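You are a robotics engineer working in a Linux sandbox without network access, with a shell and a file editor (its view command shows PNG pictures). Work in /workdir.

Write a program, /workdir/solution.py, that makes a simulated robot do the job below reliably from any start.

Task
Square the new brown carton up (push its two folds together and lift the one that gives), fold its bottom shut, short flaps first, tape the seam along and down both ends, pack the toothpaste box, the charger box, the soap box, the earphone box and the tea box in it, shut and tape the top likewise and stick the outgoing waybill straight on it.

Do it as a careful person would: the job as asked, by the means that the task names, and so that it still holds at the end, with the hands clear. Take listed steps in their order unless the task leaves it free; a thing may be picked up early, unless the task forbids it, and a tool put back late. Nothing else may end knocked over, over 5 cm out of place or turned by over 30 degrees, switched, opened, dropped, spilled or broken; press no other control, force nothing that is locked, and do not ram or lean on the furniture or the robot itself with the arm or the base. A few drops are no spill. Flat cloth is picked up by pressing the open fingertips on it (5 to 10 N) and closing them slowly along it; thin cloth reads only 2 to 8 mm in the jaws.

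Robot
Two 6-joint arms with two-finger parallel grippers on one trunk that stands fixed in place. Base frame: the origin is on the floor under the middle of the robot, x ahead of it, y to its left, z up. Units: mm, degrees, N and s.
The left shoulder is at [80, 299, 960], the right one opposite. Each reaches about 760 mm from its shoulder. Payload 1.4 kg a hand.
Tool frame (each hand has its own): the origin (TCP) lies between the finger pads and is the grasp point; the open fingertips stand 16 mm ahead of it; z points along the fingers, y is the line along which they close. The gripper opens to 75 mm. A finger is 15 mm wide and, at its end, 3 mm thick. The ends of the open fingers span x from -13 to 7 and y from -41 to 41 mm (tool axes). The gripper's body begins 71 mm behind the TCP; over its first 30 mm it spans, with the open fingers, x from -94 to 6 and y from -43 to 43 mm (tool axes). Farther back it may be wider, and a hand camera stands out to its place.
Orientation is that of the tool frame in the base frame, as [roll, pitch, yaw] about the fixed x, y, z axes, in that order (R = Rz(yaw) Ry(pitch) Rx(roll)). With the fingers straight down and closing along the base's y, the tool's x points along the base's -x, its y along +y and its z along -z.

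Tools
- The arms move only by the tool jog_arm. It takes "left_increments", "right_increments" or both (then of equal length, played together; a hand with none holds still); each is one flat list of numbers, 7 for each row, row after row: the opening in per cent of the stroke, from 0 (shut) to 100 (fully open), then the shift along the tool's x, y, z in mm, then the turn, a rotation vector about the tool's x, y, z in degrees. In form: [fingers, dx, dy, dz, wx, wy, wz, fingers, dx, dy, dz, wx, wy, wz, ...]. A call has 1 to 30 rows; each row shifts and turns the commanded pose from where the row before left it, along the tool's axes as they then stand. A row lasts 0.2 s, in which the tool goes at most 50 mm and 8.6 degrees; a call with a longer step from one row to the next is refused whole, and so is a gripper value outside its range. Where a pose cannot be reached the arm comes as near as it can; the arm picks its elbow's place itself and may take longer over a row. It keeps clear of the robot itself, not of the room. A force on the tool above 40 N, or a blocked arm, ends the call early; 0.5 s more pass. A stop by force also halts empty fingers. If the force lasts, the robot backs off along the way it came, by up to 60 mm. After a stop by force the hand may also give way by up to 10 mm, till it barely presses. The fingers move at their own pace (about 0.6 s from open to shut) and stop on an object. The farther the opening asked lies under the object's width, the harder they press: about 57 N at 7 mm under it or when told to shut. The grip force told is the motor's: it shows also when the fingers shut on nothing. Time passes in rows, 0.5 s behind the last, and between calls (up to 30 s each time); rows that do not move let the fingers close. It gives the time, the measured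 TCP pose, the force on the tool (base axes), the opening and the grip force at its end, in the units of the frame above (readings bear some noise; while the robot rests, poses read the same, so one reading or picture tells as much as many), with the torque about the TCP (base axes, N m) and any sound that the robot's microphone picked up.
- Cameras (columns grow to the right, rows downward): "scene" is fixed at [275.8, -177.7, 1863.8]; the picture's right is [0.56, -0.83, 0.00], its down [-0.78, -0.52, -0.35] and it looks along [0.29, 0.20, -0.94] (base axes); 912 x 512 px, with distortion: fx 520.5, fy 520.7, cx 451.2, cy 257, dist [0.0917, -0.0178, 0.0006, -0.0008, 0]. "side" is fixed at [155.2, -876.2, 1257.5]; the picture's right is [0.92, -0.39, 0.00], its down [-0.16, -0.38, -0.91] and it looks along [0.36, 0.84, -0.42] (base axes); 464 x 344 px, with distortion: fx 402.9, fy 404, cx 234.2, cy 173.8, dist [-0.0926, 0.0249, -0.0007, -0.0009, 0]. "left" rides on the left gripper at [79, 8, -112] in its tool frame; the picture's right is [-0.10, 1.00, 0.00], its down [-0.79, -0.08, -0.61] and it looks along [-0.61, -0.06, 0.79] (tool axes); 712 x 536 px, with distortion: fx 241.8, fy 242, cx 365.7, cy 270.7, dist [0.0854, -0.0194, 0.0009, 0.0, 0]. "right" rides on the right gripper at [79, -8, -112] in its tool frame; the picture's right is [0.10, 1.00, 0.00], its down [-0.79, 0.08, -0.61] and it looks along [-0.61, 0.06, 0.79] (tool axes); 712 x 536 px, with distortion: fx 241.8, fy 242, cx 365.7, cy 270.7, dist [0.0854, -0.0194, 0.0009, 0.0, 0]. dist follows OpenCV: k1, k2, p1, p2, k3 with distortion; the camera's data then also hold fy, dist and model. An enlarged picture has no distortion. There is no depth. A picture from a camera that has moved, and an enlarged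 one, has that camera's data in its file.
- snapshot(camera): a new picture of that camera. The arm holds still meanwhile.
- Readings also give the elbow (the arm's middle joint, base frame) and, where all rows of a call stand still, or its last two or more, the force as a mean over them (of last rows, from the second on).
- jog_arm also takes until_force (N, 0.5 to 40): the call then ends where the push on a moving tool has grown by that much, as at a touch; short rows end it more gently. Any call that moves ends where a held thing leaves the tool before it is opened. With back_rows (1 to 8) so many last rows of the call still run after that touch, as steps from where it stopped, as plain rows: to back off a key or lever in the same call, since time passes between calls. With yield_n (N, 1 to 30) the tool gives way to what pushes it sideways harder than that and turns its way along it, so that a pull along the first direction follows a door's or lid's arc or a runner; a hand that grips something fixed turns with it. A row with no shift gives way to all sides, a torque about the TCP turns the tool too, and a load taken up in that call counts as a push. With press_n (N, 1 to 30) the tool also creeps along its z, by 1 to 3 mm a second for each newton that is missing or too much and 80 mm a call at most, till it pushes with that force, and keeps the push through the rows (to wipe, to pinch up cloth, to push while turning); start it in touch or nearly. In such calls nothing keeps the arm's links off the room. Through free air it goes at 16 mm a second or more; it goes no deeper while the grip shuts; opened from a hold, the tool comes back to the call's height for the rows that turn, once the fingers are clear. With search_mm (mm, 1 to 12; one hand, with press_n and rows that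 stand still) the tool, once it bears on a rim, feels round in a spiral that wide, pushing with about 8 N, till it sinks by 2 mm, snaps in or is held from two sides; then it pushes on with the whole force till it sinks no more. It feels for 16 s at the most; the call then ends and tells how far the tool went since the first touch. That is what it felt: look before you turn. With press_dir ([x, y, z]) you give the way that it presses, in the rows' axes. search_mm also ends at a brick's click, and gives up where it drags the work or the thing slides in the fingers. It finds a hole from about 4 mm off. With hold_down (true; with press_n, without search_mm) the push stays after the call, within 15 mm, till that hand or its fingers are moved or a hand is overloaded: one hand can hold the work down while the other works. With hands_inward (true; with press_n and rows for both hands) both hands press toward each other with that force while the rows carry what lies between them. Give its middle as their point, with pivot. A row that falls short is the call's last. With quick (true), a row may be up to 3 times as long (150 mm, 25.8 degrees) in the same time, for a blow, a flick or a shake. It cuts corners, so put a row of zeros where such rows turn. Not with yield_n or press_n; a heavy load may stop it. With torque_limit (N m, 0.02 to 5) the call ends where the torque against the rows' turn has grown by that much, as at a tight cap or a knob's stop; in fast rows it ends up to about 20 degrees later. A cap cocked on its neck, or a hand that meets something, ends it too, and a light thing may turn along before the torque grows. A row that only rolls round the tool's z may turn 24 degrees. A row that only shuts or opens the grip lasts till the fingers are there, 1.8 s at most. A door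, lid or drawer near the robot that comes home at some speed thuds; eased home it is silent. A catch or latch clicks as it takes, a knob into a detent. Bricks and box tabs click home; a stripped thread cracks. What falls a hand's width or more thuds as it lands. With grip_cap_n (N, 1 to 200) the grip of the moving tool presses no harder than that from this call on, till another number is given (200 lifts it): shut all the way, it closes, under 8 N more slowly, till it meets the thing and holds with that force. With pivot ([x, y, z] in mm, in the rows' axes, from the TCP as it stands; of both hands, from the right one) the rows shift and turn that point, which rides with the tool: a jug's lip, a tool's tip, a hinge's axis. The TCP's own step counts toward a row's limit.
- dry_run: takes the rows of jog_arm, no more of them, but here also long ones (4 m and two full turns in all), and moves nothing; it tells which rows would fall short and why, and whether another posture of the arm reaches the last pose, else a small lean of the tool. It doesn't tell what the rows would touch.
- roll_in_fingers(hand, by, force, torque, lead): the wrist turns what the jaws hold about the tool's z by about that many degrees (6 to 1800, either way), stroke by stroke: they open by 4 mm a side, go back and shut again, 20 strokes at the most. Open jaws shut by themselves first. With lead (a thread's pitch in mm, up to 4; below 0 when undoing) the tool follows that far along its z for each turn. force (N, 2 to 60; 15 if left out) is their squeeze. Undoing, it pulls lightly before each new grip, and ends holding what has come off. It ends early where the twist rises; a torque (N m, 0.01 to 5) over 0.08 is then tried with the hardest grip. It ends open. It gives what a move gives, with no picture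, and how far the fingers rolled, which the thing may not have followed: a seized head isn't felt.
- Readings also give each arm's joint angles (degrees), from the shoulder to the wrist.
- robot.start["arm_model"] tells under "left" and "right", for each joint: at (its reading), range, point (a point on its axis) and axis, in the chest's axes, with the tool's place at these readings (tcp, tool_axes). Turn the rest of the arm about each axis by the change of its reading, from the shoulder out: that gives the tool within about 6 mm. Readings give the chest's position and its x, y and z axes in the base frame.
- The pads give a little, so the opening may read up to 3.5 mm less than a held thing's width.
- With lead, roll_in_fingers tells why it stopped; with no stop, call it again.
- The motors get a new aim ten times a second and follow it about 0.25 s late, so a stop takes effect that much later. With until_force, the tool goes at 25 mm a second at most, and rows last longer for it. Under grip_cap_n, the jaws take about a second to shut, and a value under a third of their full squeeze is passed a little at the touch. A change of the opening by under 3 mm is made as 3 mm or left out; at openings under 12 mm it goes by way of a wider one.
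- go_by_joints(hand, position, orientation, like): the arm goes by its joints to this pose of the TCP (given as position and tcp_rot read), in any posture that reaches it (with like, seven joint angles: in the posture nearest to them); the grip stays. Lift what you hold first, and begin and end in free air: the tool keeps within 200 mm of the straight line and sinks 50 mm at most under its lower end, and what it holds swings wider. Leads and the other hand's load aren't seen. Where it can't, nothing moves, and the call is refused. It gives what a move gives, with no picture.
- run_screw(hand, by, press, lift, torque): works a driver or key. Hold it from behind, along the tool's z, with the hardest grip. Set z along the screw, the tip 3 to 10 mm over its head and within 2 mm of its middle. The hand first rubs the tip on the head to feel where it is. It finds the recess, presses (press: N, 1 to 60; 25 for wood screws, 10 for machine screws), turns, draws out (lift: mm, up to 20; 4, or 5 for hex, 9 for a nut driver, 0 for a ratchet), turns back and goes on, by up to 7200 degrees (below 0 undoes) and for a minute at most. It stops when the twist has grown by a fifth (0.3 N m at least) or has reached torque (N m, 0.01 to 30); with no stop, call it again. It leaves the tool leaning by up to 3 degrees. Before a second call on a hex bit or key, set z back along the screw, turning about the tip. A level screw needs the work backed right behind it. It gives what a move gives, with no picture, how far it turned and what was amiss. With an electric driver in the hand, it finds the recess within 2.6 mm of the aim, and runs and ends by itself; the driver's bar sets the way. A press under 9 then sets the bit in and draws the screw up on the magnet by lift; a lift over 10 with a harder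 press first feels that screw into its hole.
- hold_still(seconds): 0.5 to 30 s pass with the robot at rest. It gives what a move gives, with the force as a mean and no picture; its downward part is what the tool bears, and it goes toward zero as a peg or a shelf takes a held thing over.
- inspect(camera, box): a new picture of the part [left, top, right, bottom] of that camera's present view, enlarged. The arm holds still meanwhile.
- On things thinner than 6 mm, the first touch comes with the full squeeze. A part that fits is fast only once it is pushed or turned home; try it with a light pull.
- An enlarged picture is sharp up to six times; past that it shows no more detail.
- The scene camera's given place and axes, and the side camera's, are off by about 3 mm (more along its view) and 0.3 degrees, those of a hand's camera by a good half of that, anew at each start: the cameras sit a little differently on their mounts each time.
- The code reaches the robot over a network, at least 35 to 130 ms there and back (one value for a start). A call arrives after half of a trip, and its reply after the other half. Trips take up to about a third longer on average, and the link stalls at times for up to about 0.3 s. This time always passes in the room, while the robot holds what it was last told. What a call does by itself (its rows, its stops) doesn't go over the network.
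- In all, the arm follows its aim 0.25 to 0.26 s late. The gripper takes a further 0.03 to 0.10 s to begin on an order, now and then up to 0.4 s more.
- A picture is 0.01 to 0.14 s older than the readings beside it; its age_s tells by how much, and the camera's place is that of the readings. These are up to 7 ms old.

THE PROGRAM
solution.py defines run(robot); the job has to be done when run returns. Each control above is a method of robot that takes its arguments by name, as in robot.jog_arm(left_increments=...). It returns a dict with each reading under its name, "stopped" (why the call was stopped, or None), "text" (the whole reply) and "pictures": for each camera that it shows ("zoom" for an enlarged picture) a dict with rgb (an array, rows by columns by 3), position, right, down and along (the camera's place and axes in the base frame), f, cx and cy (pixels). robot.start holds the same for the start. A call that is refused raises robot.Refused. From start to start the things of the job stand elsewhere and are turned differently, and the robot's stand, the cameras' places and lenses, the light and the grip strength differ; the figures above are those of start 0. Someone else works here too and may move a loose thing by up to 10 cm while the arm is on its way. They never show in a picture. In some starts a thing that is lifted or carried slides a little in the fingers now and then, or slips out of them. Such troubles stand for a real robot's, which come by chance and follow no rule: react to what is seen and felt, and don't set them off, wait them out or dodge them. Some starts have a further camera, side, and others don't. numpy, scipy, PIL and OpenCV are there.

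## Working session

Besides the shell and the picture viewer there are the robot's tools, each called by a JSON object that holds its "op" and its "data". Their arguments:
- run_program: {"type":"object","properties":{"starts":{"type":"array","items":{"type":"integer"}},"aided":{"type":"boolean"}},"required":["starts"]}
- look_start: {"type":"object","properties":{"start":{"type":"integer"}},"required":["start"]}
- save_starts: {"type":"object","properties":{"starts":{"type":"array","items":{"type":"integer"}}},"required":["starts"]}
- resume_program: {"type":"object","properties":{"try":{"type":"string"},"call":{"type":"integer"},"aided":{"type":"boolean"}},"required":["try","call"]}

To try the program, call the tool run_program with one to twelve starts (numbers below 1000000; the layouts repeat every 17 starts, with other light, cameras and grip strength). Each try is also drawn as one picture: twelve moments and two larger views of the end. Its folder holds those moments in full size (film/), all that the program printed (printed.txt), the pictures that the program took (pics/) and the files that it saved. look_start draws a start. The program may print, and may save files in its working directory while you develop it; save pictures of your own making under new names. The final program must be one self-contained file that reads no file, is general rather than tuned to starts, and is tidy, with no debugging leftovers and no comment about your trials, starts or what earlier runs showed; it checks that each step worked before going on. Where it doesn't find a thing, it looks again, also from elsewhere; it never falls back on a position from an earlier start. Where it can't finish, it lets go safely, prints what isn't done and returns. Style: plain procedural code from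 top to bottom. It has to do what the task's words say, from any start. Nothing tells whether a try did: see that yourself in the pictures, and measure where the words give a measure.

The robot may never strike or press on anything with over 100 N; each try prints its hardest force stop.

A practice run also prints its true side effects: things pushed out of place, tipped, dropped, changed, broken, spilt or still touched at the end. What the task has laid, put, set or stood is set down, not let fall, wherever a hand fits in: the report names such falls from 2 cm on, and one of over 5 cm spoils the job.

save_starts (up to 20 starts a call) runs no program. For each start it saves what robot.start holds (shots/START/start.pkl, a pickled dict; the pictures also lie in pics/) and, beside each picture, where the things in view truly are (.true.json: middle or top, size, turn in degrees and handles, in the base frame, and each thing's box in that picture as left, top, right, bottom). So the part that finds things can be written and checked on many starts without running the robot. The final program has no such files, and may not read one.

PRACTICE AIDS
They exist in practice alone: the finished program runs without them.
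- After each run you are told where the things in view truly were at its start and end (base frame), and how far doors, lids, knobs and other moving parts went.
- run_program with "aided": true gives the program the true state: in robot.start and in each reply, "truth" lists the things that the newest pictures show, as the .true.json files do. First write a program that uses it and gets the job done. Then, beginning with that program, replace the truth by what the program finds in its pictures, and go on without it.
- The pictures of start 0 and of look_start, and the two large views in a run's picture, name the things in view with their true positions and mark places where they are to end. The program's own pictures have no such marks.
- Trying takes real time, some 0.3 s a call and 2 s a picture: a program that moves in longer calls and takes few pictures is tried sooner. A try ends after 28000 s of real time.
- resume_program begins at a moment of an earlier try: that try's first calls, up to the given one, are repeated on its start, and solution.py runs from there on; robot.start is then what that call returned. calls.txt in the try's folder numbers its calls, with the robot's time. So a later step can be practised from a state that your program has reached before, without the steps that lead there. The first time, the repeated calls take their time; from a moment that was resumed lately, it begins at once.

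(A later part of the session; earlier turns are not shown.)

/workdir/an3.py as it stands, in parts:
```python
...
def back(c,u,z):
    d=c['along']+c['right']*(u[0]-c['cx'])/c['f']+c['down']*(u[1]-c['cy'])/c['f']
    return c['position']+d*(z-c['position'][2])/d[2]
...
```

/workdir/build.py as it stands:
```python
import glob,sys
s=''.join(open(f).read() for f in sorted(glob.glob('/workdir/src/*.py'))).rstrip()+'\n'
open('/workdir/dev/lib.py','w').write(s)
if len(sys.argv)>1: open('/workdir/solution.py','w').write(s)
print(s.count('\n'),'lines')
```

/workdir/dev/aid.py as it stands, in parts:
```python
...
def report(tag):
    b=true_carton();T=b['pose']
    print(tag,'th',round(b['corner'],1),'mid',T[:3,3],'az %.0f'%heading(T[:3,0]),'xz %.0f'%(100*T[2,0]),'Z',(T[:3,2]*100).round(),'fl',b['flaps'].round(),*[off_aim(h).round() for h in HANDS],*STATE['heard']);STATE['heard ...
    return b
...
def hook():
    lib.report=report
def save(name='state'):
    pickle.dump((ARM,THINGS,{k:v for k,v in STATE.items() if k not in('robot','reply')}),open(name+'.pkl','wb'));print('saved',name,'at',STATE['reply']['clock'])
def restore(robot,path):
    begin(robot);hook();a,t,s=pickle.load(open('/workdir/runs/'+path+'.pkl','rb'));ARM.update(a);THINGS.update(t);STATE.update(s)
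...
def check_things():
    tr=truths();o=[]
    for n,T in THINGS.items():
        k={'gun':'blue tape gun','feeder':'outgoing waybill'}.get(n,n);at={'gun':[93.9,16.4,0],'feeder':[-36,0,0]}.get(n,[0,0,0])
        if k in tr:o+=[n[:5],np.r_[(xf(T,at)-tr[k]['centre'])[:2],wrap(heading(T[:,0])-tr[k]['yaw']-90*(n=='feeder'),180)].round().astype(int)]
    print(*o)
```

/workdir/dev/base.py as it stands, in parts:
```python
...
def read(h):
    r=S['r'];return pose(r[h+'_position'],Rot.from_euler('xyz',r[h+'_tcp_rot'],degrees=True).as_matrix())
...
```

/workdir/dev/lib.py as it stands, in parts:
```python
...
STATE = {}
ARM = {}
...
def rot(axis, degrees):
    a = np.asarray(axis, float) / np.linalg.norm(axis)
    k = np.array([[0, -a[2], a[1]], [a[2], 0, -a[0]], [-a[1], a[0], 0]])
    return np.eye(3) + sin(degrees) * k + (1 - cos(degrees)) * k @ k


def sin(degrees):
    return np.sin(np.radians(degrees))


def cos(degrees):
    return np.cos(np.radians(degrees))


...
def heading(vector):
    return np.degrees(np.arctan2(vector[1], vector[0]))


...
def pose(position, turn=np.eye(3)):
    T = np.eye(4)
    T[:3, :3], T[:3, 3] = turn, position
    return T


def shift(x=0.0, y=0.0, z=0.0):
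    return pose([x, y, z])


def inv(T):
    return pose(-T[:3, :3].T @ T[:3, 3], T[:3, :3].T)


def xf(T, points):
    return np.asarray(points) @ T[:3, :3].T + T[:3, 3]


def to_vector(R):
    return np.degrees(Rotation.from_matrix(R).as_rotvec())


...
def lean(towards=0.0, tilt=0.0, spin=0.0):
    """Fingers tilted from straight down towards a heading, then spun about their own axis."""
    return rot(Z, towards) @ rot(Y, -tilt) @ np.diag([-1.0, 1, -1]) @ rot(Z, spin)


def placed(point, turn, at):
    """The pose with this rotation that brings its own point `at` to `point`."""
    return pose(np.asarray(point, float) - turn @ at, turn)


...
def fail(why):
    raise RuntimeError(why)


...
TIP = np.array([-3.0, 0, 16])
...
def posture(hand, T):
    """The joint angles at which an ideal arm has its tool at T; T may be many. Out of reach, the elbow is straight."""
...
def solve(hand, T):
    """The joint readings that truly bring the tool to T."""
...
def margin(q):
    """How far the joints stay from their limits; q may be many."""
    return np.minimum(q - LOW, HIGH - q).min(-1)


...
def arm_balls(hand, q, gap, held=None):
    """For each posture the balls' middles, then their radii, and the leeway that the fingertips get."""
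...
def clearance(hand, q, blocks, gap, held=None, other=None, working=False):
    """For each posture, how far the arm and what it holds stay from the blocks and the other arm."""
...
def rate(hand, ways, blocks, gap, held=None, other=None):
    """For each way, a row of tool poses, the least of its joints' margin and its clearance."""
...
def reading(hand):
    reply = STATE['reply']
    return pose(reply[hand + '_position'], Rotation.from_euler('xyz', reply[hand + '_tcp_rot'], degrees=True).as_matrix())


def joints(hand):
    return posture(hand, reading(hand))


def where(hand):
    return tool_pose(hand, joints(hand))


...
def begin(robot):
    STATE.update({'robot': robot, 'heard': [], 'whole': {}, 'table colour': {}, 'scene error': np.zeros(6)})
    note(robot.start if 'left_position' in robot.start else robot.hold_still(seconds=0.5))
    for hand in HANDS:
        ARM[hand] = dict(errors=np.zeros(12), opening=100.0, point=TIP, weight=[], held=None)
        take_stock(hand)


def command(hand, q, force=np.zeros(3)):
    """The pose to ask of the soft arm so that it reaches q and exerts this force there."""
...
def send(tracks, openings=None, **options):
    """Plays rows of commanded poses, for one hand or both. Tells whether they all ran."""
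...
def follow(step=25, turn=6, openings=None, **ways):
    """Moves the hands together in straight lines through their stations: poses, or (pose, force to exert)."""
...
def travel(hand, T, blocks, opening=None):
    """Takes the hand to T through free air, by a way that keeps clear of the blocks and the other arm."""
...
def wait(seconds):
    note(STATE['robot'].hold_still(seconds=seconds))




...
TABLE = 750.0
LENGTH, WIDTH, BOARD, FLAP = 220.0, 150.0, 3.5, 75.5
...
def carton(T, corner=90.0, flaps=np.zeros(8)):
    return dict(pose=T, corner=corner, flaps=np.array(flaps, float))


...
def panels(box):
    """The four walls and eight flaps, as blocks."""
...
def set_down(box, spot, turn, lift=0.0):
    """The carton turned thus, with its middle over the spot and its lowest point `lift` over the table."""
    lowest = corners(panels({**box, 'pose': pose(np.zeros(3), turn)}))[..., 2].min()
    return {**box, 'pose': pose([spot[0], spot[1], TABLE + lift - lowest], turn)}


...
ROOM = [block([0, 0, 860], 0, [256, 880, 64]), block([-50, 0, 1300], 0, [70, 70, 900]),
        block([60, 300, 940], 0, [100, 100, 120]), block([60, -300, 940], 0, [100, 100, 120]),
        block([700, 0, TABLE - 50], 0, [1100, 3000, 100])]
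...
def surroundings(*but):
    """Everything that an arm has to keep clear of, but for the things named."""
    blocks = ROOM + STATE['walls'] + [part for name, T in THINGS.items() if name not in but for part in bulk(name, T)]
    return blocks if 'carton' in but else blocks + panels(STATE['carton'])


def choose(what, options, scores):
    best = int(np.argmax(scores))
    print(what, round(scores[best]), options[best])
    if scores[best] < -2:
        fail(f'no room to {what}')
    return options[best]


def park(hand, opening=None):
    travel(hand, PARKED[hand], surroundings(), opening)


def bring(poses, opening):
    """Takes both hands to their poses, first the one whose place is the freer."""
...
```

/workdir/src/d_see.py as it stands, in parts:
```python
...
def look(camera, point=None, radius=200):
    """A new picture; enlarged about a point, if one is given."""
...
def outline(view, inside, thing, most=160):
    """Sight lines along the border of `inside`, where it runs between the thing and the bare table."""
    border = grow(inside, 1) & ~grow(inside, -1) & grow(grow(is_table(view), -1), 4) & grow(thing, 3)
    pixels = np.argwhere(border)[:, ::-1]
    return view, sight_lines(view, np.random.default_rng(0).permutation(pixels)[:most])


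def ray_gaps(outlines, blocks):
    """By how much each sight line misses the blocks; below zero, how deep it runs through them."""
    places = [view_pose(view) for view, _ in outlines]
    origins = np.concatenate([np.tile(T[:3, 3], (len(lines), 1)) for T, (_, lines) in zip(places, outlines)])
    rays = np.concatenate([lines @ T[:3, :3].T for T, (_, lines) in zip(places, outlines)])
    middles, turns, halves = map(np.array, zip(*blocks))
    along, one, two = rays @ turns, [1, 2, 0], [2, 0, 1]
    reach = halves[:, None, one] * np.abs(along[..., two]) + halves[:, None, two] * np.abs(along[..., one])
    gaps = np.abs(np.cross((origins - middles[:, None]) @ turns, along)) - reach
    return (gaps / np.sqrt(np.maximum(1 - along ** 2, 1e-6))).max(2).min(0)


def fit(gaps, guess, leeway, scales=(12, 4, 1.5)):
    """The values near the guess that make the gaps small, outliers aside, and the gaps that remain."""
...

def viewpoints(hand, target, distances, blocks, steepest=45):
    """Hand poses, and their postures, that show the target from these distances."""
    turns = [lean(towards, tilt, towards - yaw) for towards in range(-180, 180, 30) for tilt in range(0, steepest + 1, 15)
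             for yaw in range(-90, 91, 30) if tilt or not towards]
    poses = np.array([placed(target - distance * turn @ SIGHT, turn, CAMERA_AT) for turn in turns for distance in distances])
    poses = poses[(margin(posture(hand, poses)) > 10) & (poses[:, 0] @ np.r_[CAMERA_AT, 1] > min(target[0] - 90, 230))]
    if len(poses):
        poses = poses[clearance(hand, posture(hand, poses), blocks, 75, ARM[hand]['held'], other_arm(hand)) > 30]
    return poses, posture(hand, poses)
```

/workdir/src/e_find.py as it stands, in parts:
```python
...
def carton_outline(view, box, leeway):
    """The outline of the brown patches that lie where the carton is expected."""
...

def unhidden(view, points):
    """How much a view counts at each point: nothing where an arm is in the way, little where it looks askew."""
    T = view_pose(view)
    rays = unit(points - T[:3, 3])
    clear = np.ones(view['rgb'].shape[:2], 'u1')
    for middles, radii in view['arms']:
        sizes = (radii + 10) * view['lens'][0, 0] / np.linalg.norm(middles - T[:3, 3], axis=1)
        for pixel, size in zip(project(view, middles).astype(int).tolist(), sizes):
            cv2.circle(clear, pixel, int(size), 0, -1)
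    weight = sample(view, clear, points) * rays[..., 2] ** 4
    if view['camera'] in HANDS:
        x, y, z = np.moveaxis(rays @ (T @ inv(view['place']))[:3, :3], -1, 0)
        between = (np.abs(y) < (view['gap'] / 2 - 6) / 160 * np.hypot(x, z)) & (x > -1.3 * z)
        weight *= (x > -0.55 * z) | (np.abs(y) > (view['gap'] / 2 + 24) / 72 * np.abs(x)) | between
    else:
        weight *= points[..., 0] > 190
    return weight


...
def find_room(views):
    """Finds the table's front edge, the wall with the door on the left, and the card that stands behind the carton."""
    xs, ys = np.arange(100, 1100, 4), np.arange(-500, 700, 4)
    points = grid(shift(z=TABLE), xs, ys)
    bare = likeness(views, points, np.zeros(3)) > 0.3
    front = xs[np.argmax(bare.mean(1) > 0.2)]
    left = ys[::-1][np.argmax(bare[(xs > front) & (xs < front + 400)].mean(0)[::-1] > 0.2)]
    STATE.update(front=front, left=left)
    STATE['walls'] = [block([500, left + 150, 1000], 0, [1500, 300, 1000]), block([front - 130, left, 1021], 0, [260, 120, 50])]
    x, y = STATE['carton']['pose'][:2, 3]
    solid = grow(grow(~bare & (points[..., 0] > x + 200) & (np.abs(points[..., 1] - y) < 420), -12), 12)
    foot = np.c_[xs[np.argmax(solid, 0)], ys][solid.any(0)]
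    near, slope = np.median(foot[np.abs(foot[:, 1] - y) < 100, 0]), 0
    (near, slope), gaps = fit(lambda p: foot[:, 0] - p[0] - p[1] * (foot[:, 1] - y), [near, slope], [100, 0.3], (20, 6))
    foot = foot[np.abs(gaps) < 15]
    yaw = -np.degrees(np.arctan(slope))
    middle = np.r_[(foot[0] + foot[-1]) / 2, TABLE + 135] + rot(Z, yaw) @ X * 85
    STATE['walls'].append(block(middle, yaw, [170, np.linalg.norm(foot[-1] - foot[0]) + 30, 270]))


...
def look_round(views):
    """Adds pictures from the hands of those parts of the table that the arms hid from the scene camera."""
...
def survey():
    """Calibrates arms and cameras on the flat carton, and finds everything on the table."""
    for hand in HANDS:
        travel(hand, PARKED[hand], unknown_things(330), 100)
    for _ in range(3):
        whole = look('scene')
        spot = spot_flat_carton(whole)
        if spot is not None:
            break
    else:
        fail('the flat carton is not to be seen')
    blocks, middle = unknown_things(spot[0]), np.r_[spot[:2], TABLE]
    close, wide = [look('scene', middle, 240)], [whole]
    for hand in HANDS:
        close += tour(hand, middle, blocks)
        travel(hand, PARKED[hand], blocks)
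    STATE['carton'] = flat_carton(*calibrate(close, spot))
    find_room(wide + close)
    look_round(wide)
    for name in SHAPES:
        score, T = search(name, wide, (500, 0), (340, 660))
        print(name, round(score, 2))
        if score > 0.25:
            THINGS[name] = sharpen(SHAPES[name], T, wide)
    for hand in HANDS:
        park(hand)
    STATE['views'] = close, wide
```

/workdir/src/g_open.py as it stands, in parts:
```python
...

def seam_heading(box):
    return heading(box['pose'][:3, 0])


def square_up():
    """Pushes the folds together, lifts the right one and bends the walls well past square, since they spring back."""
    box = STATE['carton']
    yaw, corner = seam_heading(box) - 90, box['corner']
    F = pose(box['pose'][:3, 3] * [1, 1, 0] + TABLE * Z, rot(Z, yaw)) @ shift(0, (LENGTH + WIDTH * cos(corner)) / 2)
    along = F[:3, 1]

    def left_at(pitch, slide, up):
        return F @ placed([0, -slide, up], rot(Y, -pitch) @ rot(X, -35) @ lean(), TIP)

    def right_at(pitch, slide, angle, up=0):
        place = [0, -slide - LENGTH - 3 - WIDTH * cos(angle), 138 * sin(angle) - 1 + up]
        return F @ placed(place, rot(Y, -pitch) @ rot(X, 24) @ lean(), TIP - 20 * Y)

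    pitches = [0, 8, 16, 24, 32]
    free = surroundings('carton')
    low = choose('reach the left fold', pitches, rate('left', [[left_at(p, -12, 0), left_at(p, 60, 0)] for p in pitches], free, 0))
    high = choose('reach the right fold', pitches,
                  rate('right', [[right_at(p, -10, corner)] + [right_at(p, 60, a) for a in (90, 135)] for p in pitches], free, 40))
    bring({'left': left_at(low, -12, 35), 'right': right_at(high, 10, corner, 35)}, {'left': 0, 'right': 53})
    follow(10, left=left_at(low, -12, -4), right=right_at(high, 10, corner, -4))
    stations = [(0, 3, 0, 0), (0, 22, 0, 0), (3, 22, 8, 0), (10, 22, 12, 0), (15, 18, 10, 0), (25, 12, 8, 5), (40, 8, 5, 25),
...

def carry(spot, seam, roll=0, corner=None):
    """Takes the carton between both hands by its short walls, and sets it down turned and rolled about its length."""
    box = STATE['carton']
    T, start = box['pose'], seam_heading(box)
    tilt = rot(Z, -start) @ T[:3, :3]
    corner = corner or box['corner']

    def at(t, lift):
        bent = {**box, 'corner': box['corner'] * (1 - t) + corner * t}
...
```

```bash
cd /workdir; python - <<'EOF'
p='/workdir/src/e_find.py';s=open(p).read()
s=s.replace("front = xs[np.argmax(bare.mean(1) > 0.2)]","front = xs[np.argmax(bare.sum(1) > 40)]")
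s=s.replace("(xs < front + 400)].mean(0)[::-1] > 0.2)]","(xs < front + 600)].sum(0)[::-1] > 25)]")
s=s.replace("    look_round(wide)\n","    look_round(wide)\n    find_room(wide + close)\n")
s=s.replace('''def unhidden(view, points):''','''def seam_heading(box):
    return heading(box['pose'][:3, 0])


def find_carton(flaps=(), corner=1.0, leeway=25, cameras=('scene',)):
    """Corrects the carton's place, its corner angle and these flaps from its outline. Tells how far it has moved."""
    box, flaps = STATE['carton'], list(flaps)
    tilt = rot(Z, -seam_heading(box)) @ box['pose'][:3, :3]

    def model(values):
        folds = box['flaps'].copy()
        folds[flaps] = values[4:]
        return set_down(carton(np.eye(4), values[3], folds), values[:2], rot(Z, values[2]) @ tilt)

    guess = np.r_[box['pose'][:2, 3], seam_heading(box), box['corner'], box['flaps'][flaps]]
    views = [look(camera, box['pose'][:3, 3] if camera == 'scene' else None, 280) for camera in cameras]
    seen = [carton_outline(view, box, leeway + 25) for view in views]
    values, gaps = fit(lambda p: ray_gaps(seen, panels(model(p))), guess,
                       np.r_[leeway, leeway, leeway / 3, corner, [20] * len(flaps)], (20, 7, 2.5))
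    print('  found', values.round(1), len(gaps), np.mean(np.abs(gaps) < 3).round(2))
    STATE['carton'], STATE['last views'] = model(values), views
    return np.linalg.norm(values[:2] - guess[:2]) + 2 * abs(values[2] - guess[2])


def unhidden(view, points):''')
open(p,'w').write(s)
p='/workdir/src/d_see.py';s=open(p).read()
s=s.replace("blocks, steepest=45):","blocks):").replace("range(0, steepest + 1, 15)","range(0, 61, 15)")
open(p,'w').write(s)
p='/workdir/src/g_open.py';s=open(p).read()
a=s.index("def seam_heading");b=s.index("def carry(")
s=s[:a]+'''def left_fold():
    """On the table under the lying carton's left fold: y points along the long walls, away from the carton."""
    box = STATE['carton']
    return pose(box['pose'][:3, 3] * [1, 1, 0] + TABLE * Z, rot(Z, seam_heading(box) - 90)) @ shift(0, (LENGTH + WIDTH * cos(box['corner'])) / 2)


def at_left_fold(F, pitch, aside, slide, up, roll=35):
    return F @ placed([aside, -slide, up], rot(Y, -pitch) @ rot(X, -roll) @ lean(), TIP - 3 * Y)


def push_folds_together(force, roll):
    """Squeezes the flat carton between the shut fingers and lifts it until it gives. Tells whether it did."""
    F = left_fold()
    along, free = F[:3, 1], surroundings('carton')

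    def right_at(pitch, aside, slide, angle, up=0):
        place = [aside, -slide - LENGTH - 3 - WIDTH * cos(angle), 140 * sin(angle) + up]
        return F @ placed(place, rot(Y, -pitch) @ rot(X, 3 + angle / 6) @ lean(), TIP + 3 * Y)

    options = [(pitch, aside) for pitch in (0, 8, 16, 24, 32) for aside in (0, -15, 15)]
    cost = np.array([pitch / 4 + abs(aside) / 5 for pitch, aside in options])
    low = choose('reach the left fold', options, np.minimum(15, rate(
        'left', [[at_left_fold(F, *o, slide, 0) for slide in (-10, 60)] for o in options], free, 0) + 12) - cost + 12)
    high = choose('reach the right fold', options, np.minimum(15, rate(
        'right', [[right_at(*o, 8, 0), right_at(*o, 60, 100)] for o in options], free, 0) + 6) - cost + 12)

    def left(slide, up, push=None, down=0):
        T = at_left_fold(F, *low, slide, up, roll)
        return T if push is None else (T, -push * along - down * Z)

    def right(slide, angle, up, push=None, down=0):
        T = right_at(*high, slide, angle, up)
        return T if push is None else (T, push * along - down * Z)

    def width():
        return (xf(where('left'), TIP) - xf(where('right'), TIP)) @ along

    bring({'left': left(-10, 22), 'right': right(8, 0, 22)}, 0)
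    if find_carton(corner=0.1) > 6:
        return False
    follow(6, left=[left(-8, 0), left(-8, 3, 0, 4), left(0, 3, 6, 4)], right=[right(7, 0, -4), right(7, 0, 0, 0, 3), right(0, 0, 0, 6, 4)])
    follow(10, left=left(0, 3, force, 4), right=right(0, 0, 0, min(force, 17), 0.6 * force))
    flat = width()
    follow(6, left=left(0, 28, force), right=right(0, 0, 0, min(force, 17), 0.6 * force))
    report('left up')
    follow(8, left=[left(0, 28, force), left(0, 8, 15)], right=[right(0, 6, 6, min(force, 18)), right(0, 22, 4, 15)])
    report('right up %.0f' % (flat - width()))
    gave = flat - width() > 8
    if gave:
        stations = [(5, 32, 10), (25, 45, 7), (45, 62, 6), (60, 80, 5), (60, 100, 5)]
        follow(10, left=[left(slide, 2, push, 3) for slide, _, push in stations], right=[right(slide, angle, 0, push) for slide, angle, push in stations])
        report('open')
        follow(12, left=[left(60, 2, 3, 3)] * 3 + [left(45, 15)], right=[right(60, 80, 0, 2), right(60, 60, 0), right(60, 35, 0), right(85, 35, 30)])
        STATE['carton'] = set_down({**STATE['carton'], 'corner': 45}, xf(F, [0, -60 - (LENGTH + WIDTH * cos(45)) / 2, 0]), STATE['carton']['pose'][:3, :3])
    else:
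        follow(10, left=[left(0, 3, 4, 2), left(-10, 15)], right=[right(0, 0, 0, 4, 2), right(10, 0, 15)])
    return gave


def bend_past_square():
    """Takes the raised fold between the open fingers and bends the walls well past square, since they spring back."""
    F, box = left_fold(), STATE['carton']
    along, free, corner = F[:3, 1], surroundings('carton'), box['corner']

    def right_at(pitch, angle, up=0, back=0):
        place = [0, -back - LENGTH - 3 - WIDTH * cos(angle), 138 * sin(angle) - 1 + up]
        return F @ placed(place, rot(Y, -pitch) @ rot(X, 24) @ lean(), TIP - 20 * Y)

    pitches = [0, 8, 16, 24, 32]
    low = choose('reach the left fold', pitches, rate('left', [[at_left_fold(F, p, 0, -12, 0)] for p in pitches], free, 0) + 10)
    high = choose('reach the right fold', pitches, rate('right', [[right_at(p, a) for a in (corner, 90, 135)] for p in pitches], free, 40))
    bring({'left': at_left_fold(F, low, 0, -14, 22), 'right': right_at(high, corner, 30, 10)}, {'left': 0, 'right': 53})
    follow(10, left=at_left_fold(F, low, 0, -10, 0), right=right_at(high, corner, 0, 8))
    angles = np.linspace(corner, 100, 4)
    follow(10, left=[(at_left_fold(F, low, 0, 0, 2), -4 * along - 3 * Z)],
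           right=[(right_at(high, angle), 3 * along - np.clip(angle - 55, 0, 42) / 6 * Z) for angle in angles])
    report('square')
    follow(20, left=[at_left_fold(F, low, 0, -20, 8), at_left_fold(F, low, 0, -70, 70)])
    STATE['carton'] = set_down({**box, 'corner': 125}, xf(F, [0, -70, 0]), box['pose'][:3, :3])
    park('left')
    follow(10, right=[(right_at(high, angle), -3 * Z) for angle in (110, 120, 130, 138)])
    report('over')
    wait(10)
    follow(10, right=[right_at(high, angle, 5) for angle in (125, 110, 95, 80)] + [right_at(high, 80, 50)])
    STATE['carton'] = set_down({**box, 'corner': 85}, xf(F, [0, -116, 0]), box['pose'][:3, :3])
    park('right')


def square_up():
    for force, roll in ((19, 35), (22, 32), (22, 38), (25, 35), (25, 29), (28, 40), (28, 33)):
        if push_folds_together(force, roll):
            find_carton(corner=30)
            report('rests')
            if STATE['carton']['corner'] > 20:
                break
    else:
        fail('the carton does not open')
    bend_past_square()
    find_carton(corner=15)
    report('squared')


'''+s[b:]
open(p,'w').write(s)
EOF
python build.py; cat > solution.py <<'EOF'
import sys; sys.path.insert(0,'/workdir/dev')
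from aid import *
def run(robot):
    begin(robot);hook();survey();STATE.pop('views');check_things();save('surveyed')
    square_up();save()
EOF
```

```text
1119 lines
```

{"op": "run_program", "data": {"starts": [9,16,0], "aided": true}}

```text
start 9: the program ran to its end; ended at 160 s after 112 calls; force stops 0; side effects: none; picture: runs/050_start9/film.png
truly, at the start (base frame, mm): new brown carton middle [302.0, 110.0, 752.0], turned -77.0 degrees; toothpaste box middle [207.0, 385.0, 767.0], turned 70.0 degrees; new brown carton inside top [259.0, 100.0, 828.0], turned -77.0 degrees; charger box middle [523.0, 171.0, 767.0], turned -101.0 degrees; soap box middle [308.0, 459.0, 765.0], turned -104.0 degrees; earphone box middle [311.0, 332.0, 764.0], turned 179.0 degrees; tea box middle [420.0, 348.0, 770.0], turned 105.0 degrees; outgoing waybill middle [217.0, -445.0, 825.0], turned -86.0 degrees; new brown carton back bottom flap middle [249.0, -56.0, 761.0], turned to 0.0 degrees (shut 90.0, open 0.0); new brown carton back wall middle [335.0, -36.0, 761.0], turned to 178.0 degrees (shut 90.0, open 0.0); new brown carton right bottom flap middle [260.0, -89.0, 754.0], turned to -0.0 degrees (shut 90.0, open 0.0); new brown carton right wall middle [343.0, -71.0, 754.0], turned to 2.0 degrees (shut 90.0, open 0.0); new brown carton back top flap middle [422.0, -17.0, 761.0], turned to 0.0 degrees (shut 90.0, open 0.0); new brown carton front bottom flap middle [216.0, 90.0, 752.0], turned to 0.0 degrees (shut 90.0, open 0.0); new brown carton right top flap middle [426.0, -52.0, 754.0], turned to -0.0 degrees (shut 90.0, open 0.0); new brown carton left bottom flap middle [212.0, 126.0, 758.0], turned to 0.0 degrees (shut 90.0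, open 0.0)
truly, at the end (base frame, mm): new brown carton middle [294.0, 170.0, 752.0], turned -80.0 degrees; toothpaste box middle [207.0, 385.0, 767.0], turned 70.0 degrees; new brown carton inside top [250.0, 162.0, 828.0], turned -80.0 degrees; charger box middle [523.0, 171.0, 767.0], turned -101.0 degrees; soap box middle [308.0, 459.0, 765.0], turned -104.0 degrees; earphone box middle [311.0, 332.0, 764.0], turned 179.0 degrees; tea box middle [420.0, 348.0, 770.0], turned 105.0 degrees; outgoing waybill middle [217.0, -445.0, 825.0], turned -86.0 degrees; label feeder middle [253.0, -442.0, 787.0], turned -86.0 degrees; new brown carton left bottom flap middle [205.0, 190.0, 758.0], turned to 0.0 degrees (shut 90.0, open 0.0); blue tape gun middle [340.0, -265.0, 779.0], turned 1.0 degrees; new brown carton left wall middle [288.0, 204.0, 758.0], turned to 2.0 degrees (shut 90.0, open 0.0); new brown carton front bottom flap middle [207.0, 155.0, 752.0], turned to 0.1 degrees (shut 90.0, open 0.0); new brown carton left top flap middle [372.0, 218.0, 758.0], turned to 0.0 degrees (shut 90.0, open 0.0); new brown carton front top flap middle [382.0, 184.0, 752.0], turned to 0.1 degrees (shut 90.0, open 0.0); door lever middle [-11.0, 572.0, 1021.0], turned to -0.0 degrees (shut 0.0, open 40.0)
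truly, parts that move: new brown carton back bottom flap turns from 90 (shut) to 0 (open) degrees: 0 at the start, 0 to 0 on the way, 0 at the end; new brown carton back wall turns from 90 (shut) to 0 (open) degrees: 178 at the start, 178 to 178 on the way, 178 at the end; new brown carton right bottom flap turns from 90 (shut) to 0 (open) degrees: -0 at the start, -0 to -0 on the way, -0 at the end; new brown carton right wall turns from 90 (shut) to 0 (open) degrees: 2 at the start, 2 to 2 on the way, 2 at the end; new brown carton back top flap turns from 90 (shut) to 0 (open) degrees: 0 at the start, 0 to 0 on the way, 0 at the end; new brown carton front bottom flap turns from 90 (shut) to 0 (open) degrees: 0 at the start, 0 to 0.1 on the way, 0.1 at the end; new brown carton right top flap turns from 90 (shut) to 0 (open) degrees: -0 at the start, -0 to -0 on the way, -0 at the end; new brown carton left bottom flap turns from 90 (shut) to 0 (open) degrees: 0 at the start, 0 to 0 on the way, 0 at the end
toothpaste box 0.34
charger box 0.85
soap box 0.62
earphone box 0.6
tea box 0.5
gun 0.41
feeder 0.65
tooth [-12 -41   9] charg [-9 -9  0] soap  [ 1 -6  0] earph [-1 -4 -1] tea b [-2 -6  0] gun [-11 -17  -6] feede [-26  -6  -1]
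saved surveyed at 104.6
reach the left fold 27 (0, 0)
reach the right fold 27 (0, 0)
  found [310.4  29.6 102.5   2. ] 160 1.0
cut short: ["left hand out of reach, approached as far as the arm can: row 1 (row 1: the arm would meet the robot's body; short by 4.0 mm and 0.0 degrees)"]
cut short: ["left hand out of reach, approached as far as the arm can: row 1 (row 1: the arm would meet the robot's body; short by 8.0 mm and 2.0 degrees)"]
left up th 2.0 mid [318.3  41.  756.1] az 102 xz 0 Z [-98. -21.   0.] fl [ 0. -0. -0.  0.  0. -0.  0.  0.] [  9. -47.  38.] [-6. 14. -3.]
right up 143 th 2.0 mid [302.8 110.8 756.1] az 100 xz 0 Z [-98. -18.  -0.] fl [ 0. -0.  0.  0.  0. -0.  0.  0.] [  6. -42.  33.] [-15.  74.  13.]
cut short: ["left hand out of reach, approached as far as the arm can: row 1 (row 1: the arm would meet the robot's body; short by 8.0 mm and 2.0 degrees)"]
open th 2.0 mid [302.8 110.8 756.2] az 100 xz 0 Z [-98. -18.   0.] fl [ 0. -0.  0.  0.  0. -0.  0.  0.] [0. 0. 0.] [0. 0. 0.]
cut short: ["left hand out of reach, approached as far as the arm can: row 1 (row 1: the arm would meet the robot's body; short by 11.0 mm and 3.0 degrees)"]
  found [319.7 -30.7 101.4  28.8] 160 0.37
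rests th 2.0 mid [302.8 110.8 756.2] az 100 xz 0 Z [-98. -18.   0.] fl [ 0. -0.  0.  0.  0. -0.  0.  0.] [0. 0. 0.] [0. 0. 0.]
reach the left fold 34 0
reach the right fold 42 16
cut short: ["left hand out of reach, approached as far as the arm can: row 4 (row 4: the arm would meet the robot's body; short by 6.0 mm and 0.0 degrees)"]
square th 2.0 mid [310.1  85.5 756.2] az 100 xz 0 Z [-99. -17.  -0.] fl [ 0. -0.  0.  0.  0. -0.  0.  0.] [  6. -13.   8.] [-16.  -4. -22.]
cut short: ["left hand out of reach, approached as far as the arm can: row 1 (row 1: the arm would meet the robot's body; short by 5.0 mm and 0.0 degrees)"]
over th 2.0 mid [306.5  95.7 756.3] az 100 xz 0 Z [-99. -17.  -0.] fl [ 0. -0.  0.  0.  0. -0.  0.  0.] [-8. -3.  2.] [ -9. -11. -16.]
  found [310.6  27.1  99.8  92.2] 160 0.62
squared th 2.0 mid [306.5  95.6 756.1] az 99 xz 0 Z [-99. -16.  -0.] fl [ 0. -0.  0.  0.  0. -0.  0.  0.] [-7. -3.  2.] [-0.  2. -2.]
saved state at 159.1

start 16: the program ran to its end; ended at 155 s after 102 calls; force stops 0; side effects: none; picture: runs/050_start16/film.png
truly, at the start (base frame, mm): new brown carton middle [500.0, 110.0, 752.0], turned -90.0 degrees; toothpaste box middle [378.0, 442.0, 767.0], turned -103.0 degrees; new brown carton inside top [455.0, 110.0, 828.0], turned -90.0 degrees; charger box middle [420.0, 312.0, 767.0], turned 28.0 degrees; soap box middle [568.0, 400.0, 765.0], turned 120.0 degrees; earphone box middle [683.0, 219.0, 764.0], turned 124.0 degrees; tea box middle [666.0, 398.0, 770.0], turned -55.0 degrees; outgoing waybill middle [490.0, -405.0, 825.0], turned -90.0 degrees; new brown carton back bottom flap middle [411.0, -40.0, 761.0], turned to 0.0 degrees (shut 90.0, open 0.0); new brown carton left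 bottom flap middle [415.0, 145.0, 758.0], turned to 0.0 degrees (shut 90.0, open 0.0); new brown carton right bottom flap middle [415.0, -75.0, 754.0], turned to -0.0 degrees (shut 90.0, open 0.0); new brown carton front bottom flap middle [411.0, 110.0, 752.0], turned to 0.0 degrees (shut 90.0, open 0.0); new brown carton left wall middle [500.0, 145.0, 758.0], turned to 2.0 degrees (shut 90.0, open 0.0); new brown carton back wall middle [500.0, -40.0, 761.0], turned to 178.0 degrees (shut 90.0, open 0.0); new brown carton right wall middle [500.0, -75.0, 754.0], turned to 2.0 degrees (shut 90.0, open 0.0); door lever middle [189.0, 572.0, 1021.0], turned to -0.0 degrees (shut 0.0, open 40.0)
truly, at the end (base frame, mm): new brown carton middle [503.0, 53.0, 752.0], turned -89.0 degrees; toothpaste box middle [378.0, 442.0, 767.0], turned -103.0 degrees; new brown carton inside top [459.0, 52.0, 828.0], turned -89.0 degrees; charger box middle [420.0, 312.0, 767.0], turned 28.0 degrees; soap box middle [568.0, 400.0, 765.0], turned 120.0 degrees; earphone box middle [683.0, 219.0, 764.0], turned 124.0 degrees; tea box middle [666.0, 398.0, 770.0], turned -55.0 degrees; outgoing waybill middle [490.0, -405.0, 825.0], turned -90.0 degrees; door lever middle [189.0, 572.0, 1021.0], turned to -0.0 degrees (shut 0.0, open 40.0); new brown carton left bottom flap middle [417.0, 156.0, 829.0], turned to -0.0 degrees (shut 90.0, open 0.0); new brown carton back bottom flap middle [415.0, 36.0, 905.0], turned to 0.0 degrees (shut 90.0, open 0.0); new brown carton right bottom flap middle [420.0, -68.0, 828.0], turned to 0.0 degrees (shut 90.0, open 0.0); new brown carton left wall middle [502.0, 157.0, 829.0], turned to 84.2 degrees (shut 90.0, open 0.0); door middle [-100.0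, 572.0, 999.0], turned to 0.0 degrees (shut 0.0, open 100.0); label feeder middle [526.0, -405.0, 787.0], turned -90.0 degrees; new brown carton right wall middle [505.0, -67.0, 828.0], turned to 84.2 degrees (shut 90.0, open 0.0)
truly, parts that move: new brown carton back bottom flap turns from 90 (shut) to 0 (open) degrees: 0 at the start, 0 to 0 on the way, 0 at the end; new brown carton left bottom flap turns from 90 (shut) to 0 (open) degrees: 0 at the start, 0 to 0 on the way, -0 at the end; new brown carton right bottom flap turns from 90 (shut) to 0 (open) degrees: -0 at the start, -0 to -0 on the way, 0 at the end; new brown carton front bottom flap turns from 90 (shut) to 0 (open) degrees: 0 at the start, 0 to 0.2 on the way, 0.2 at the end; new brown carton left wall turns from 90 (shut) to 0 (open) degrees: 2 at the start, 2 to 101.9 on the way, 84.2 at the end; new brown carton back wall turns from 90 (shut) to 0 (open) degrees: 178 at the start, 45 to 178 on the way, 95.8 at the end; new brown carton right wall turns from 90 (shut) to 0 (open) degrees: 2 at the start, 2 to 135 on the way, 84.2 at the end; door lever turns from 0 (shut) to 40 (open) degrees: -0 at the start, -0 to -0 on the way, -0 at the end
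toothpaste box 0.51
charger box 0.81
soap box 0.72
earphone box 0.83
tea box 0.62
gun 0.41
feeder 0.66
tooth [ 5 -4  0] charg [ 5 -2  0] soap  [ 5 -3  0] earph [-2 -4  0] tea b [ 5 -3  1] feede [ 0 -6  0]
saved surveyed at 90.2
reach the left fold 27 (0, 0)
reach the right fold 25 (8, 0)
  found [503.2  31.6  89.5   2. ] 160 0.99
left up th 8.7 mid [501.5  34.5 769.1] az 90 xz 12 Z [-100.    1.   -0.] fl [ 0.  0.  0.  0.  0. -0.  0.  0.] [ -1. -10.   7.] [-4. 10.  0.]
right up 14 th 27.2 mid [501.5  41.  788. ] az 91 xz 0 Z [-100.   -2.   -0.] fl [ 0.  0.  0.  0.  0. -0.  0.  0.] [ -6. -10.  -0.] [ 2. 11. 10.]
open th 96.3 mid [506.4  68.4 835.9] az 89 xz -5 Z [-100.    2.   -1.] fl [ 0.  0.  0.  0.  2. -0.  0.  0.] [9. 3. 4.] [-2.  3.  6.]
  found [507.2 -17.   89.6  38.4] 160 0.94
rests th 38.0 mid [504.  -13.6 799.7] az 90 xz 0 Z [-100.    0.   -0.] fl [ 0.  0.  0.  0.  1. -0.  0.  0.] [ 1. -1.  0.] [-0.  1. -4.]
reach the left fold 39 0
reach the right fold 29 32
square th 101.3 mid [504.6  63.3 828.9] az 91 xz 1 Z [-100.   -2.   -0.] fl [ 0.  0.  0.  0.  4. -0.  0.  0.] [3. 2. 3.] [1. 3. 9.]
over th 135.0 mid [510.5 113.3 806.5] az 91 xz -0 Z [-100.   -2.   -0.] fl [ 0.  0.  0.  0.  4. -0.  0.  0.] [-3.  2.  1.] [ 7. -3. 12.]
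  found [506.8  41.7  90.6  84.5] 160 0.95
squared th 84.2 mid [503.3  45.1 828.5] az 91 xz 0 Z [-100.   -1.    0.] fl [-0.  0.  0.  0.  4. -0.  0.  0.] [-4.  2.  1.] [-1.  0. -2.]
saved state at 154.8

start 0: the program ran to its end; ended at 166 s after 99 calls; force stops 0; side effects: none; picture: runs/050_start0/film.png
truly, at the start (base frame, mm): new brown carton middle [505.0, 99.0, 752.0], turned -68.0 degrees; toothpaste box middle [484.0, 305.0, 767.0], turned -7.0 degrees; new brown carton inside top [463.0, 82.0, 828.0], turned -68.0 degrees; charger box middle [617.0, 342.0, 767.0], turned -9.0 degrees; soap box middle [493.0, 398.0, 765.0], turned 154.0 degrees; earphone box middle [725.0, 379.0, 764.0], turned 6.0 degrees; tea box middle [676.0, 196.0, 770.0], turned 105.0 degrees; outgoing waybill middle [545.0, -448.0, 825.0], turned -69.0 degrees; new brown carton front bottom flap middle [422.0, 66.0, 752.0], turned to 0.0 degrees (shut 90.0, open 0.0); new brown carton left bottom flap middle [413.0, 100.0, 758.0], turned to 0.0 degrees (shut 90.0, open 0.0); new brown carton back bottom flap middle [478.0, -74.0, 761.0], turned to 0.0 degrees (shut 90.0, open 0.0); new brown carton left wall middle [492.0, 131.0, 758.0], turned to 2.0 degrees (shut 90.0, open 0.0); new brown carton right bottom flap middle [495.0, -105.0, 754.0], turned to -0.0 degrees (shut 90.0, open 0.0); door lever middle [189.0, 572.0, 1021.0], turned to -0.0 degrees (shut 0.0, open 40.0); new brown carton left top flap middle [571.0, 163.0, 758.0], turned to 0.0 degrees (shut 90.0, open 0.0); new brown carton back wall middle [560.0, -41.0, 761.0], turned to 178.0 degrees (shut 90.0, open 0.0)
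truly, at the end (base frame, mm): new brown carton middle [490.0, 178.0, 752.0], turned -78.0 degrees; toothpaste box middle [484.0, 321.0, 767.0], turned 5.0 degrees; new brown carton inside top [446.0, 168.0, 828.0], turned -78.0 degrees; charger box middle [617.0, 342.0, 767.0], turned -9.0 degrees; soap box middle [493.0, 398.0, 765.0], turned 154.0 degrees; earphone box middle [725.0, 379.0, 764.0], turned 6.0 degrees; tea box middle [676.0, 196.0, 770.0], turned 105.0 degrees; outgoing waybill middle [545.0, -448.0, 825.0], turned -69.0 degrees; door lever middle [189.0, 572.0, 1021.0], turned to -0.0 degrees (shut 0.0, open 40.0); new brown carton left bottom flap middle [400.0, 194.0, 758.0], turned to 0.0 degrees (shut 90.0, open 0.0); new brown carton front bottom flap middle [403.0, 159.0, 752.0], turned to 0.0 degrees (shut 90.0, open 0.0); new brown carton left wall middle [483.0, 212.0, 758.0], turned to 2.0 degrees (shut 90.0, open 0.0); door middle [-100.0, 572.0, 999.0], turned to 0.0 degrees (shut 0.0, open 100.0); blue tape gun middle [557.0, -257.0, 779.0], turned 8.0 degrees; new brown carton right bottom flap middle [445.0, -21.0, 754.0], turned to 0.1 degrees (shut 90.0, open 0.0); new brown carton left top flap middle [566.0, 230.0, 758.0], turned to 0.0 degrees (shut 90.0, open 0.0)
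truly, parts that move: new brown carton front bottom flap turns from 90 (shut) to 0 (open) degrees: 0 at the start, 0 to 0 on the way, 0 at the end; new brown carton left bottom flap turns from 90 (shut) to 0 (open) degrees: 0 at the start, 0 to 0 on the way, 0 at the end; new brown carton back bottom flap turns from 90 (shut) to 0 (open) degrees: 0 at the start, 0 to 0 on the way, 0 at the end; new brown carton left wall turns from 90 (shut) to 0 (open) degrees: 2 at the start, 2 to 2 on the way, 2 at the end; new brown carton right bottom flap turns from 90 (shut) to 0 (open) degrees: -0 at the start, -0 to 0.1 on the way, 0.1 at the end; door lever turns from 0 (shut) to 40 (open) degrees: -0 at the start, -0 to -0 on the way, -0 at the end; new brown carton left top flap turns from 90 (shut) to 0 (open) degrees: 0 at the start, 0 to 0 on the way, 0 at the end; new brown carton back wall turns from 90 (shut) to 0 (open) degrees: 178 at the start, 178 to 178 on the way, 178 at the end
toothpaste box 0.51
charger box 0.68
soap box 0.54
earphone box 0.74
tea box 0.68
gun 0.43
feeder 0.67
tooth [-6  1 -1] charg [ 162 -460    1] soap  [ 2 -2  0] earph [-7 -4  0] tea b [-12 -13   0] gun [-4 -5  0] feede [-11  -4  -1]
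saved surveyed at 95.0
reach the left fold 27 (0, 0)
reach the right fold 20 (24, 0)
  found [524.7  22.9 111.3   2. ] 160 1.0
cut short: stopped in row 6 (right hand): the arm was blocked (hand on something outside); the commanded pose is now the measured one
cut short: stopped in row 14 (right hand): the arm was blocked (hand on something outside); the commanded pose is now the measured one
left up th 2.0 mid [535.5  28.5 756.1] az 110 xz 0 Z [-94. -35.  -0.] fl [0. 0. 0. 0. 0. 0. 0. 0.] [0. 0. 0.] [0. 0. 0.]
right up 178 th 2.0 mid [503.8 108.9 756.2] az 102 xz 0 Z [-98. -21.  -0.] fl [ 0.  0.  0.  0.  0.  0. -0.  0.] [ 19. -58.  45.] [-65. 100.   7.]
open th 2.0 mid [508.8  95.8 756.3] az 102 xz 0 Z [-98. -22.   0.] fl [0. 0. 0. 0. 0. 0. 0. 0.] [ 13. -22.  16.] [-20.  30.   4.]
  found [535.4 -19.7 111.9  37.9] 160 0.14
rests th 2.0 mid [499.  106.9 756.5] az 103 xz -0 Z [-98. -22.  -0.] fl [0. 0. 0. 0. 0. 0. 0. 0.] [  3. -10.   7.] [-3.  2. -5.]
reach the left fold 38 8
reach the right fold 30 32
square th 2.0 mid [520.   83.8 756.2] az 102 xz 0 Z [-98. -22.  -0.] fl [0. 0. 0. 0. 0. 0. 0. 0.] [  8. -11.  14.] [-30.   0. -29.]
over th 2.0 mid [505.5 104.6 756.3] az 102 xz 0 Z [-98. -21.  -0.] fl [ 0.  0.  0.  0.  0. -0.  0.  0.] [ 2.  2. -1.] [-8. -6. -1.]
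  found [513.3  27.2 102.9  87.6] 160 0.56
squared th 2.0 mid [505.5 104.3 756. ] az 102 xz 0 Z [-98. -21.   0.] fl [ 0.  0.  0.  0.  0. -0.  0.  0.] [ 1.  2. -1.] [-1. -5.  6.]
saved state at 165.2
```

```bash
cd /workdir; grep -n "" runs/050_start0/calls.txt | sed -n '60,76p' | cut -c1-150; cat > solution.py <<'EOF'
import sys; sys.path.insert(0,'/workdir/dev')
from aid import *
def ok(h,T):
    s=inv(ARM[h]['sent'])@T
    r=STATE['robot'].dry_run(**{h+'_increments':[100,*s[:3,3].tolist(),*to_vector(s[:3,:3]).tolist()]})
    return r['text']
def run(robot):
    restore(robot,'050_start0/surveyed');h='left'
    travel(h,pose([330,300,900],lean()),surroundings())
    print(ok(h,pose([300,200,800],lean())));print(ok(h,pose([200,200,800],lean())))
    for name,R_,y,z in(('down',lean(),200,770),('down',lean(),200,800),('down',lean(),200,850),('down',lean(),400,770),('roll',rot(X,-35)@lean(),200,760),('spin',lean(0,0,70),200,770),('spin',lean(0,0,-70),200,770),('fwd40',lean(0,40),200,770),('fwd70',lean(0,70),200,800),('side',lean(-80,45),150,800),('back',lean(0,-12),200,770)):
        lo,hi=100,480
        for _ in range(7):
            m=(lo+hi)/2;t=ok(h,pose([m,y,z],R_))
            if 'short' in t and 'No row' not in t and 'no row' not in t:lo=m;why=t
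            else:hi=m
        q=posture(h,pose([hi,y,z],R_));mid,rad,_=arm_balls(h,q,75);c=clearance(h,q,ROOM[:4],75)
        print(name,y,z,'min x',round(hi),'clear',c,'margin',margin(q).round(),'body' in why)
    h='right';P=np.array([640,-150,TABLE]);P=np.array([400,-200,TABLE])
    for P,R_ in(([690,-90,750],lean(20,40)),):
        travel(h,placed(np.r_[P]+[0,0,30],R_,TIP),surroundings(),0)
        for f in range(0,36,3):
            before=None
            q=solve(h,placed(P,R_,TIP));C=command(h,q,-f*Z);good=send({h:[C]})
            print(f,good,(C[:3,3]-reading(h)[:3,3]),(posture(h,C)-joints(h)))
            if not good:break
        follow(20,right=placed(np.r_[P]+[0,0,60],R_,TIP))
EOF
```

```text
60:60 101.6 s jog_arm
61:61 102.4 s jog_arm
62:62 103.2 s jog_arm
63:63 104.0 s jog_arm
64:64 104.1 s inspect
65:65 107.4 s jog_arm
66:66 109.7 s jog_arm
67:67 113.7 s jog_arm
68:68 113.8 s snapshot
69:69 113.9 s snapshot
70:70 117.5 s jog_arm
71:71 117.6 s snapshot
72:72 117.7 s snapshot
73:73 122.2 s jog_arm
74:74 122.2 s snapshot
75:75 122.3 s snapshot
76:76 127.0 s jog_arm
```

```bash
cd /workdir; cat > cn.py <<'EOF'
# cn.py RUN NAME -> number of the last call before that saved state
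import sys,re
run,name=sys.argv[1:3]
t=float(re.findall(r'saved %s at ([\d.]+)'%name,open(f'/workdir/runs/{run}/printed.txt').read())[-1])
L=[l.split() for l in open(f'/workdir/runs/{run}/calls.txt')]
print([' '.join(l) for l in L if abs(float(l[1])-t)<0.45])
EOF
python cn.py 050_start0 surveyed; python cn.py 050_start16 state; sed -n 52,59p runs/050_start0/calls.txt
```

```text
['56 95.0 s jog_arm', '57 95.1 s snapshot', '58 95.2 s snapshot']
['99 154.8 s jog_arm', '100 154.9 s inspect', '101 155.1 s snapshot', '102 155.1 s snapshot']
52 84.1 s jog_arm
53 85.5 s hold_still
54 85.6 s snapshot
55 93.0 s jog_arm
56 95.0 s jog_arm
57 95.1 s snapshot
58 95.2 s snapshot
59 98.2 s jog_arm
```

{"op": "resume_program", "data": {"try": "050_start0", "call": 56, "aided": true}}

```text
start 0: the program crashed; ended at 113 s after 86 calls; force stops 0; side effects: send carton back top is still touched; picture: runs/051_start0/film.png
truly, at the start (base frame, mm): new brown carton middle [505.0, 99.0, 752.0], turned -68.0 degrees; toothpaste box middle [484.0, 305.0, 767.0], turned -7.0 degrees; new brown carton inside top [463.0, 82.0, 828.0], turned -68.0 degrees; charger box middle [617.0, 342.0, 767.0], turned -9.0 degrees; soap box middle [493.0, 398.0, 765.0], turned 154.0 degrees; earphone box middle [725.0, 379.0, 764.0], turned 6.0 degrees; tea box middle [676.0, 196.0, 770.0], turned 105.0 degrees; outgoing waybill middle [545.0, -448.0, 825.0], turned -69.0 degrees; new brown carton front bottom flap middle [422.0, 66.0, 752.0], turned to 0.0 degrees (shut 90.0, open 0.0); new brown carton left bottom flap middle [413.0, 100.0, 758.0], turned to 0.0 degrees (shut 90.0, open 0.0); new brown carton back bottom flap middle [478.0, -74.0, 761.0], turned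 to 0.0 degrees (shut 90.0, open 0.0); new brown carton left wall middle [492.0, 131.0, 758.0], turned to 2.0 degrees (shut 90.0, open 0.0); new brown carton right bottom flap middle [495.0, -105.0, 754.0], turned to -0.0 degrees (shut 90.0, open 0.0); door lever middle [189.0, 572.0, 1021.0], turned to -0.0 degrees (shut 0.0, open 40.0); new brown carton left top flap middle [571.0, 163.0, 758.0], turned to 0.0 degrees (shut 90.0, open 0.0); new brown carton back wall middle [560.0, -41.0, 761.0], turned to 178.0 degrees (shut 90.0, open 0.0)
truly, at the end (base frame, mm): new brown carton middle [500.0, 84.0, 753.0], turned -58.0 degrees; toothpaste box middle [484.0, 305.0, 767.0], turned -7.0 degrees; new brown carton inside top [463.0, 60.0, 829.0], turned -58.0 degrees; charger box middle [617.0, 342.0, 767.0], turned -9.0 degrees; soap box middle [493.0, 398.0, 765.0], turned 154.0 degrees; earphone box middle [725.0, 379.0, 764.0], turned 6.0 degrees; tea box middle [676.0, 196.0, 770.0], turned 105.0 degrees; outgoing waybill middle [545.0, -448.0, 825.0], turned -69.0 degrees; new brown carton back top flap middle [655.0, 4.0, 760.0], turned to 0.4 degrees (shut 90.0, open 0.0); new brown carton back wall middle [580.0, -43.0, 761.0], turned to 178.0 degrees (shut 90.0, open 0.0); new brown carton right bottom flap middle [526.0, -118.0, 754.0], turned to 0.1 degrees (shut 90.0, open 0.0); new brown carton back bottom flap middle [504.0, -90.0, 761.0], turned to 0.0 degrees (shut 90.0, open 0.0); blue tape gun middle [557.0, -257.0, 779.0], turned 8.0 degrees; leaflet middle [880.0, 67.0, 883.0], turned -96.0 degrees; new brown carton front top flap middle [576.0, 131.0, 753.0], turned to 0.3 degrees (shut 90.0, open 0.0); new brown carton left wall middle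 [482.0, 114.0, 760.0], turned to 2.0 degrees (shut 90.0, open 0.0)
truly, parts that move: new brown carton front bottom flap turns from 90 (shut) to 0 (open) degrees: 0 at the start, 0 to 0 on the way, 0 at the end; new brown carton left bottom flap turns from 90 (shut) to 0 (open) degrees: 0 at the start, 0 to 0 on the way, 0 at the end; new brown carton back bottom flap turns from 90 (shut) to 0 (open) degrees: 0 at the start, 0 to 0 on the way, 0 at the end; new brown carton left wall turns from 90 (shut) to 0 (open) degrees: 2 at the start, 2 to 2 on the way, 2 at the end; new brown carton right bottom flap turns from 90 (shut) to 0 (open) degrees: -0 at the start, -0 to 0.1 on the way, 0.1 at the end; door lever turns from 0 (shut) to 40 (open) degrees: -0 at the start, -0 to -0 on the way, -0 at the end; new brown carton left top flap turns from 90 (shut) to 0 (open) degrees: 0 at the start, 0 to 0 on the way, 0 at the end; new brown carton back wall turns from 90 (shut) to 0 (open) degrees: 178 at the start, 178 to 178 on the way, 178 at the end
every row is in reach
every row is in reach
down 200 770 min x 180 clear [-26.] margin 17.0 True
down 200 800 min x 168 clear [4.] margin 17.0 True
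down 200 850 min x 168 clear [28.] margin 24.0 True
down 400 770 min x 168 clear [-26.] margin 15.0 True
roll 200 760 min x 266 clear [37.3] margin 29.0 True
spin 200 770 min x 225 clear [42.8] margin 25.0 True
spin 200 770 min x 225 clear [42.8] margin 16.0 True
fwd40 200 770 min x 323 clear [39.1] margin 10.0 True
fwd70 200 800 min x 358 clear [5.7] margin -6.0 False
side 150 800 min x 234 clear [33.] margin 5.0 True
back 200 770 min x 165 clear [-12.2] margin 23.0 True
0 True [ -9.4   1.5 -27.5] [ 0.3  2.7 -0.6  0.6 -0.4 -0.2]
3 True [-28.5  -5.3 -52. ] [ 0.3  3.7  0.3  4.  -0.4 -0.2]
6 True [-47.2 -12.2 -75.6] [ 0.3  4.5  2.   6.  -0.1 -0.1]
9 True [-65.8 -18.8 -96.3] [ 0.2  5.5  3.6  7.9 -0.  -0. ]
cut short: stopped in row 1 (right hand): the arm was blocked (hand on something outside); the commanded pose is now the measured one
12 False [ -95.1  -27.9 -134. ] [ 0.3  8.3  3.7 12.6 -0.  -0.1]
Traceback (most recent call last):
  File "solution.py", line 27, in run
    follow(20,right=placed(np.r_[P]+[0,0,60],R_,TIP))
    ~~~~~~^^^^^^^^^^^^^^^^^^^^^^^^^^^^^^^^^^^^^^^^^^^
  File "/workdir/dev/lib.py", line 385, in follow
    fail(f'the {hand} arm cannot reach {T[:3, 3].round()}')
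    ~~~~^^^^^^^^^^^^^^^^^^^^^^^^^^^^^^^^^^^^^^^^^^^^^^^^^^^
  File "/workdir/dev/lib.py", line 104, in fail
    raise RuntimeError(why)
RuntimeError: the right arm cannot reach [678. -94. 820.]
```

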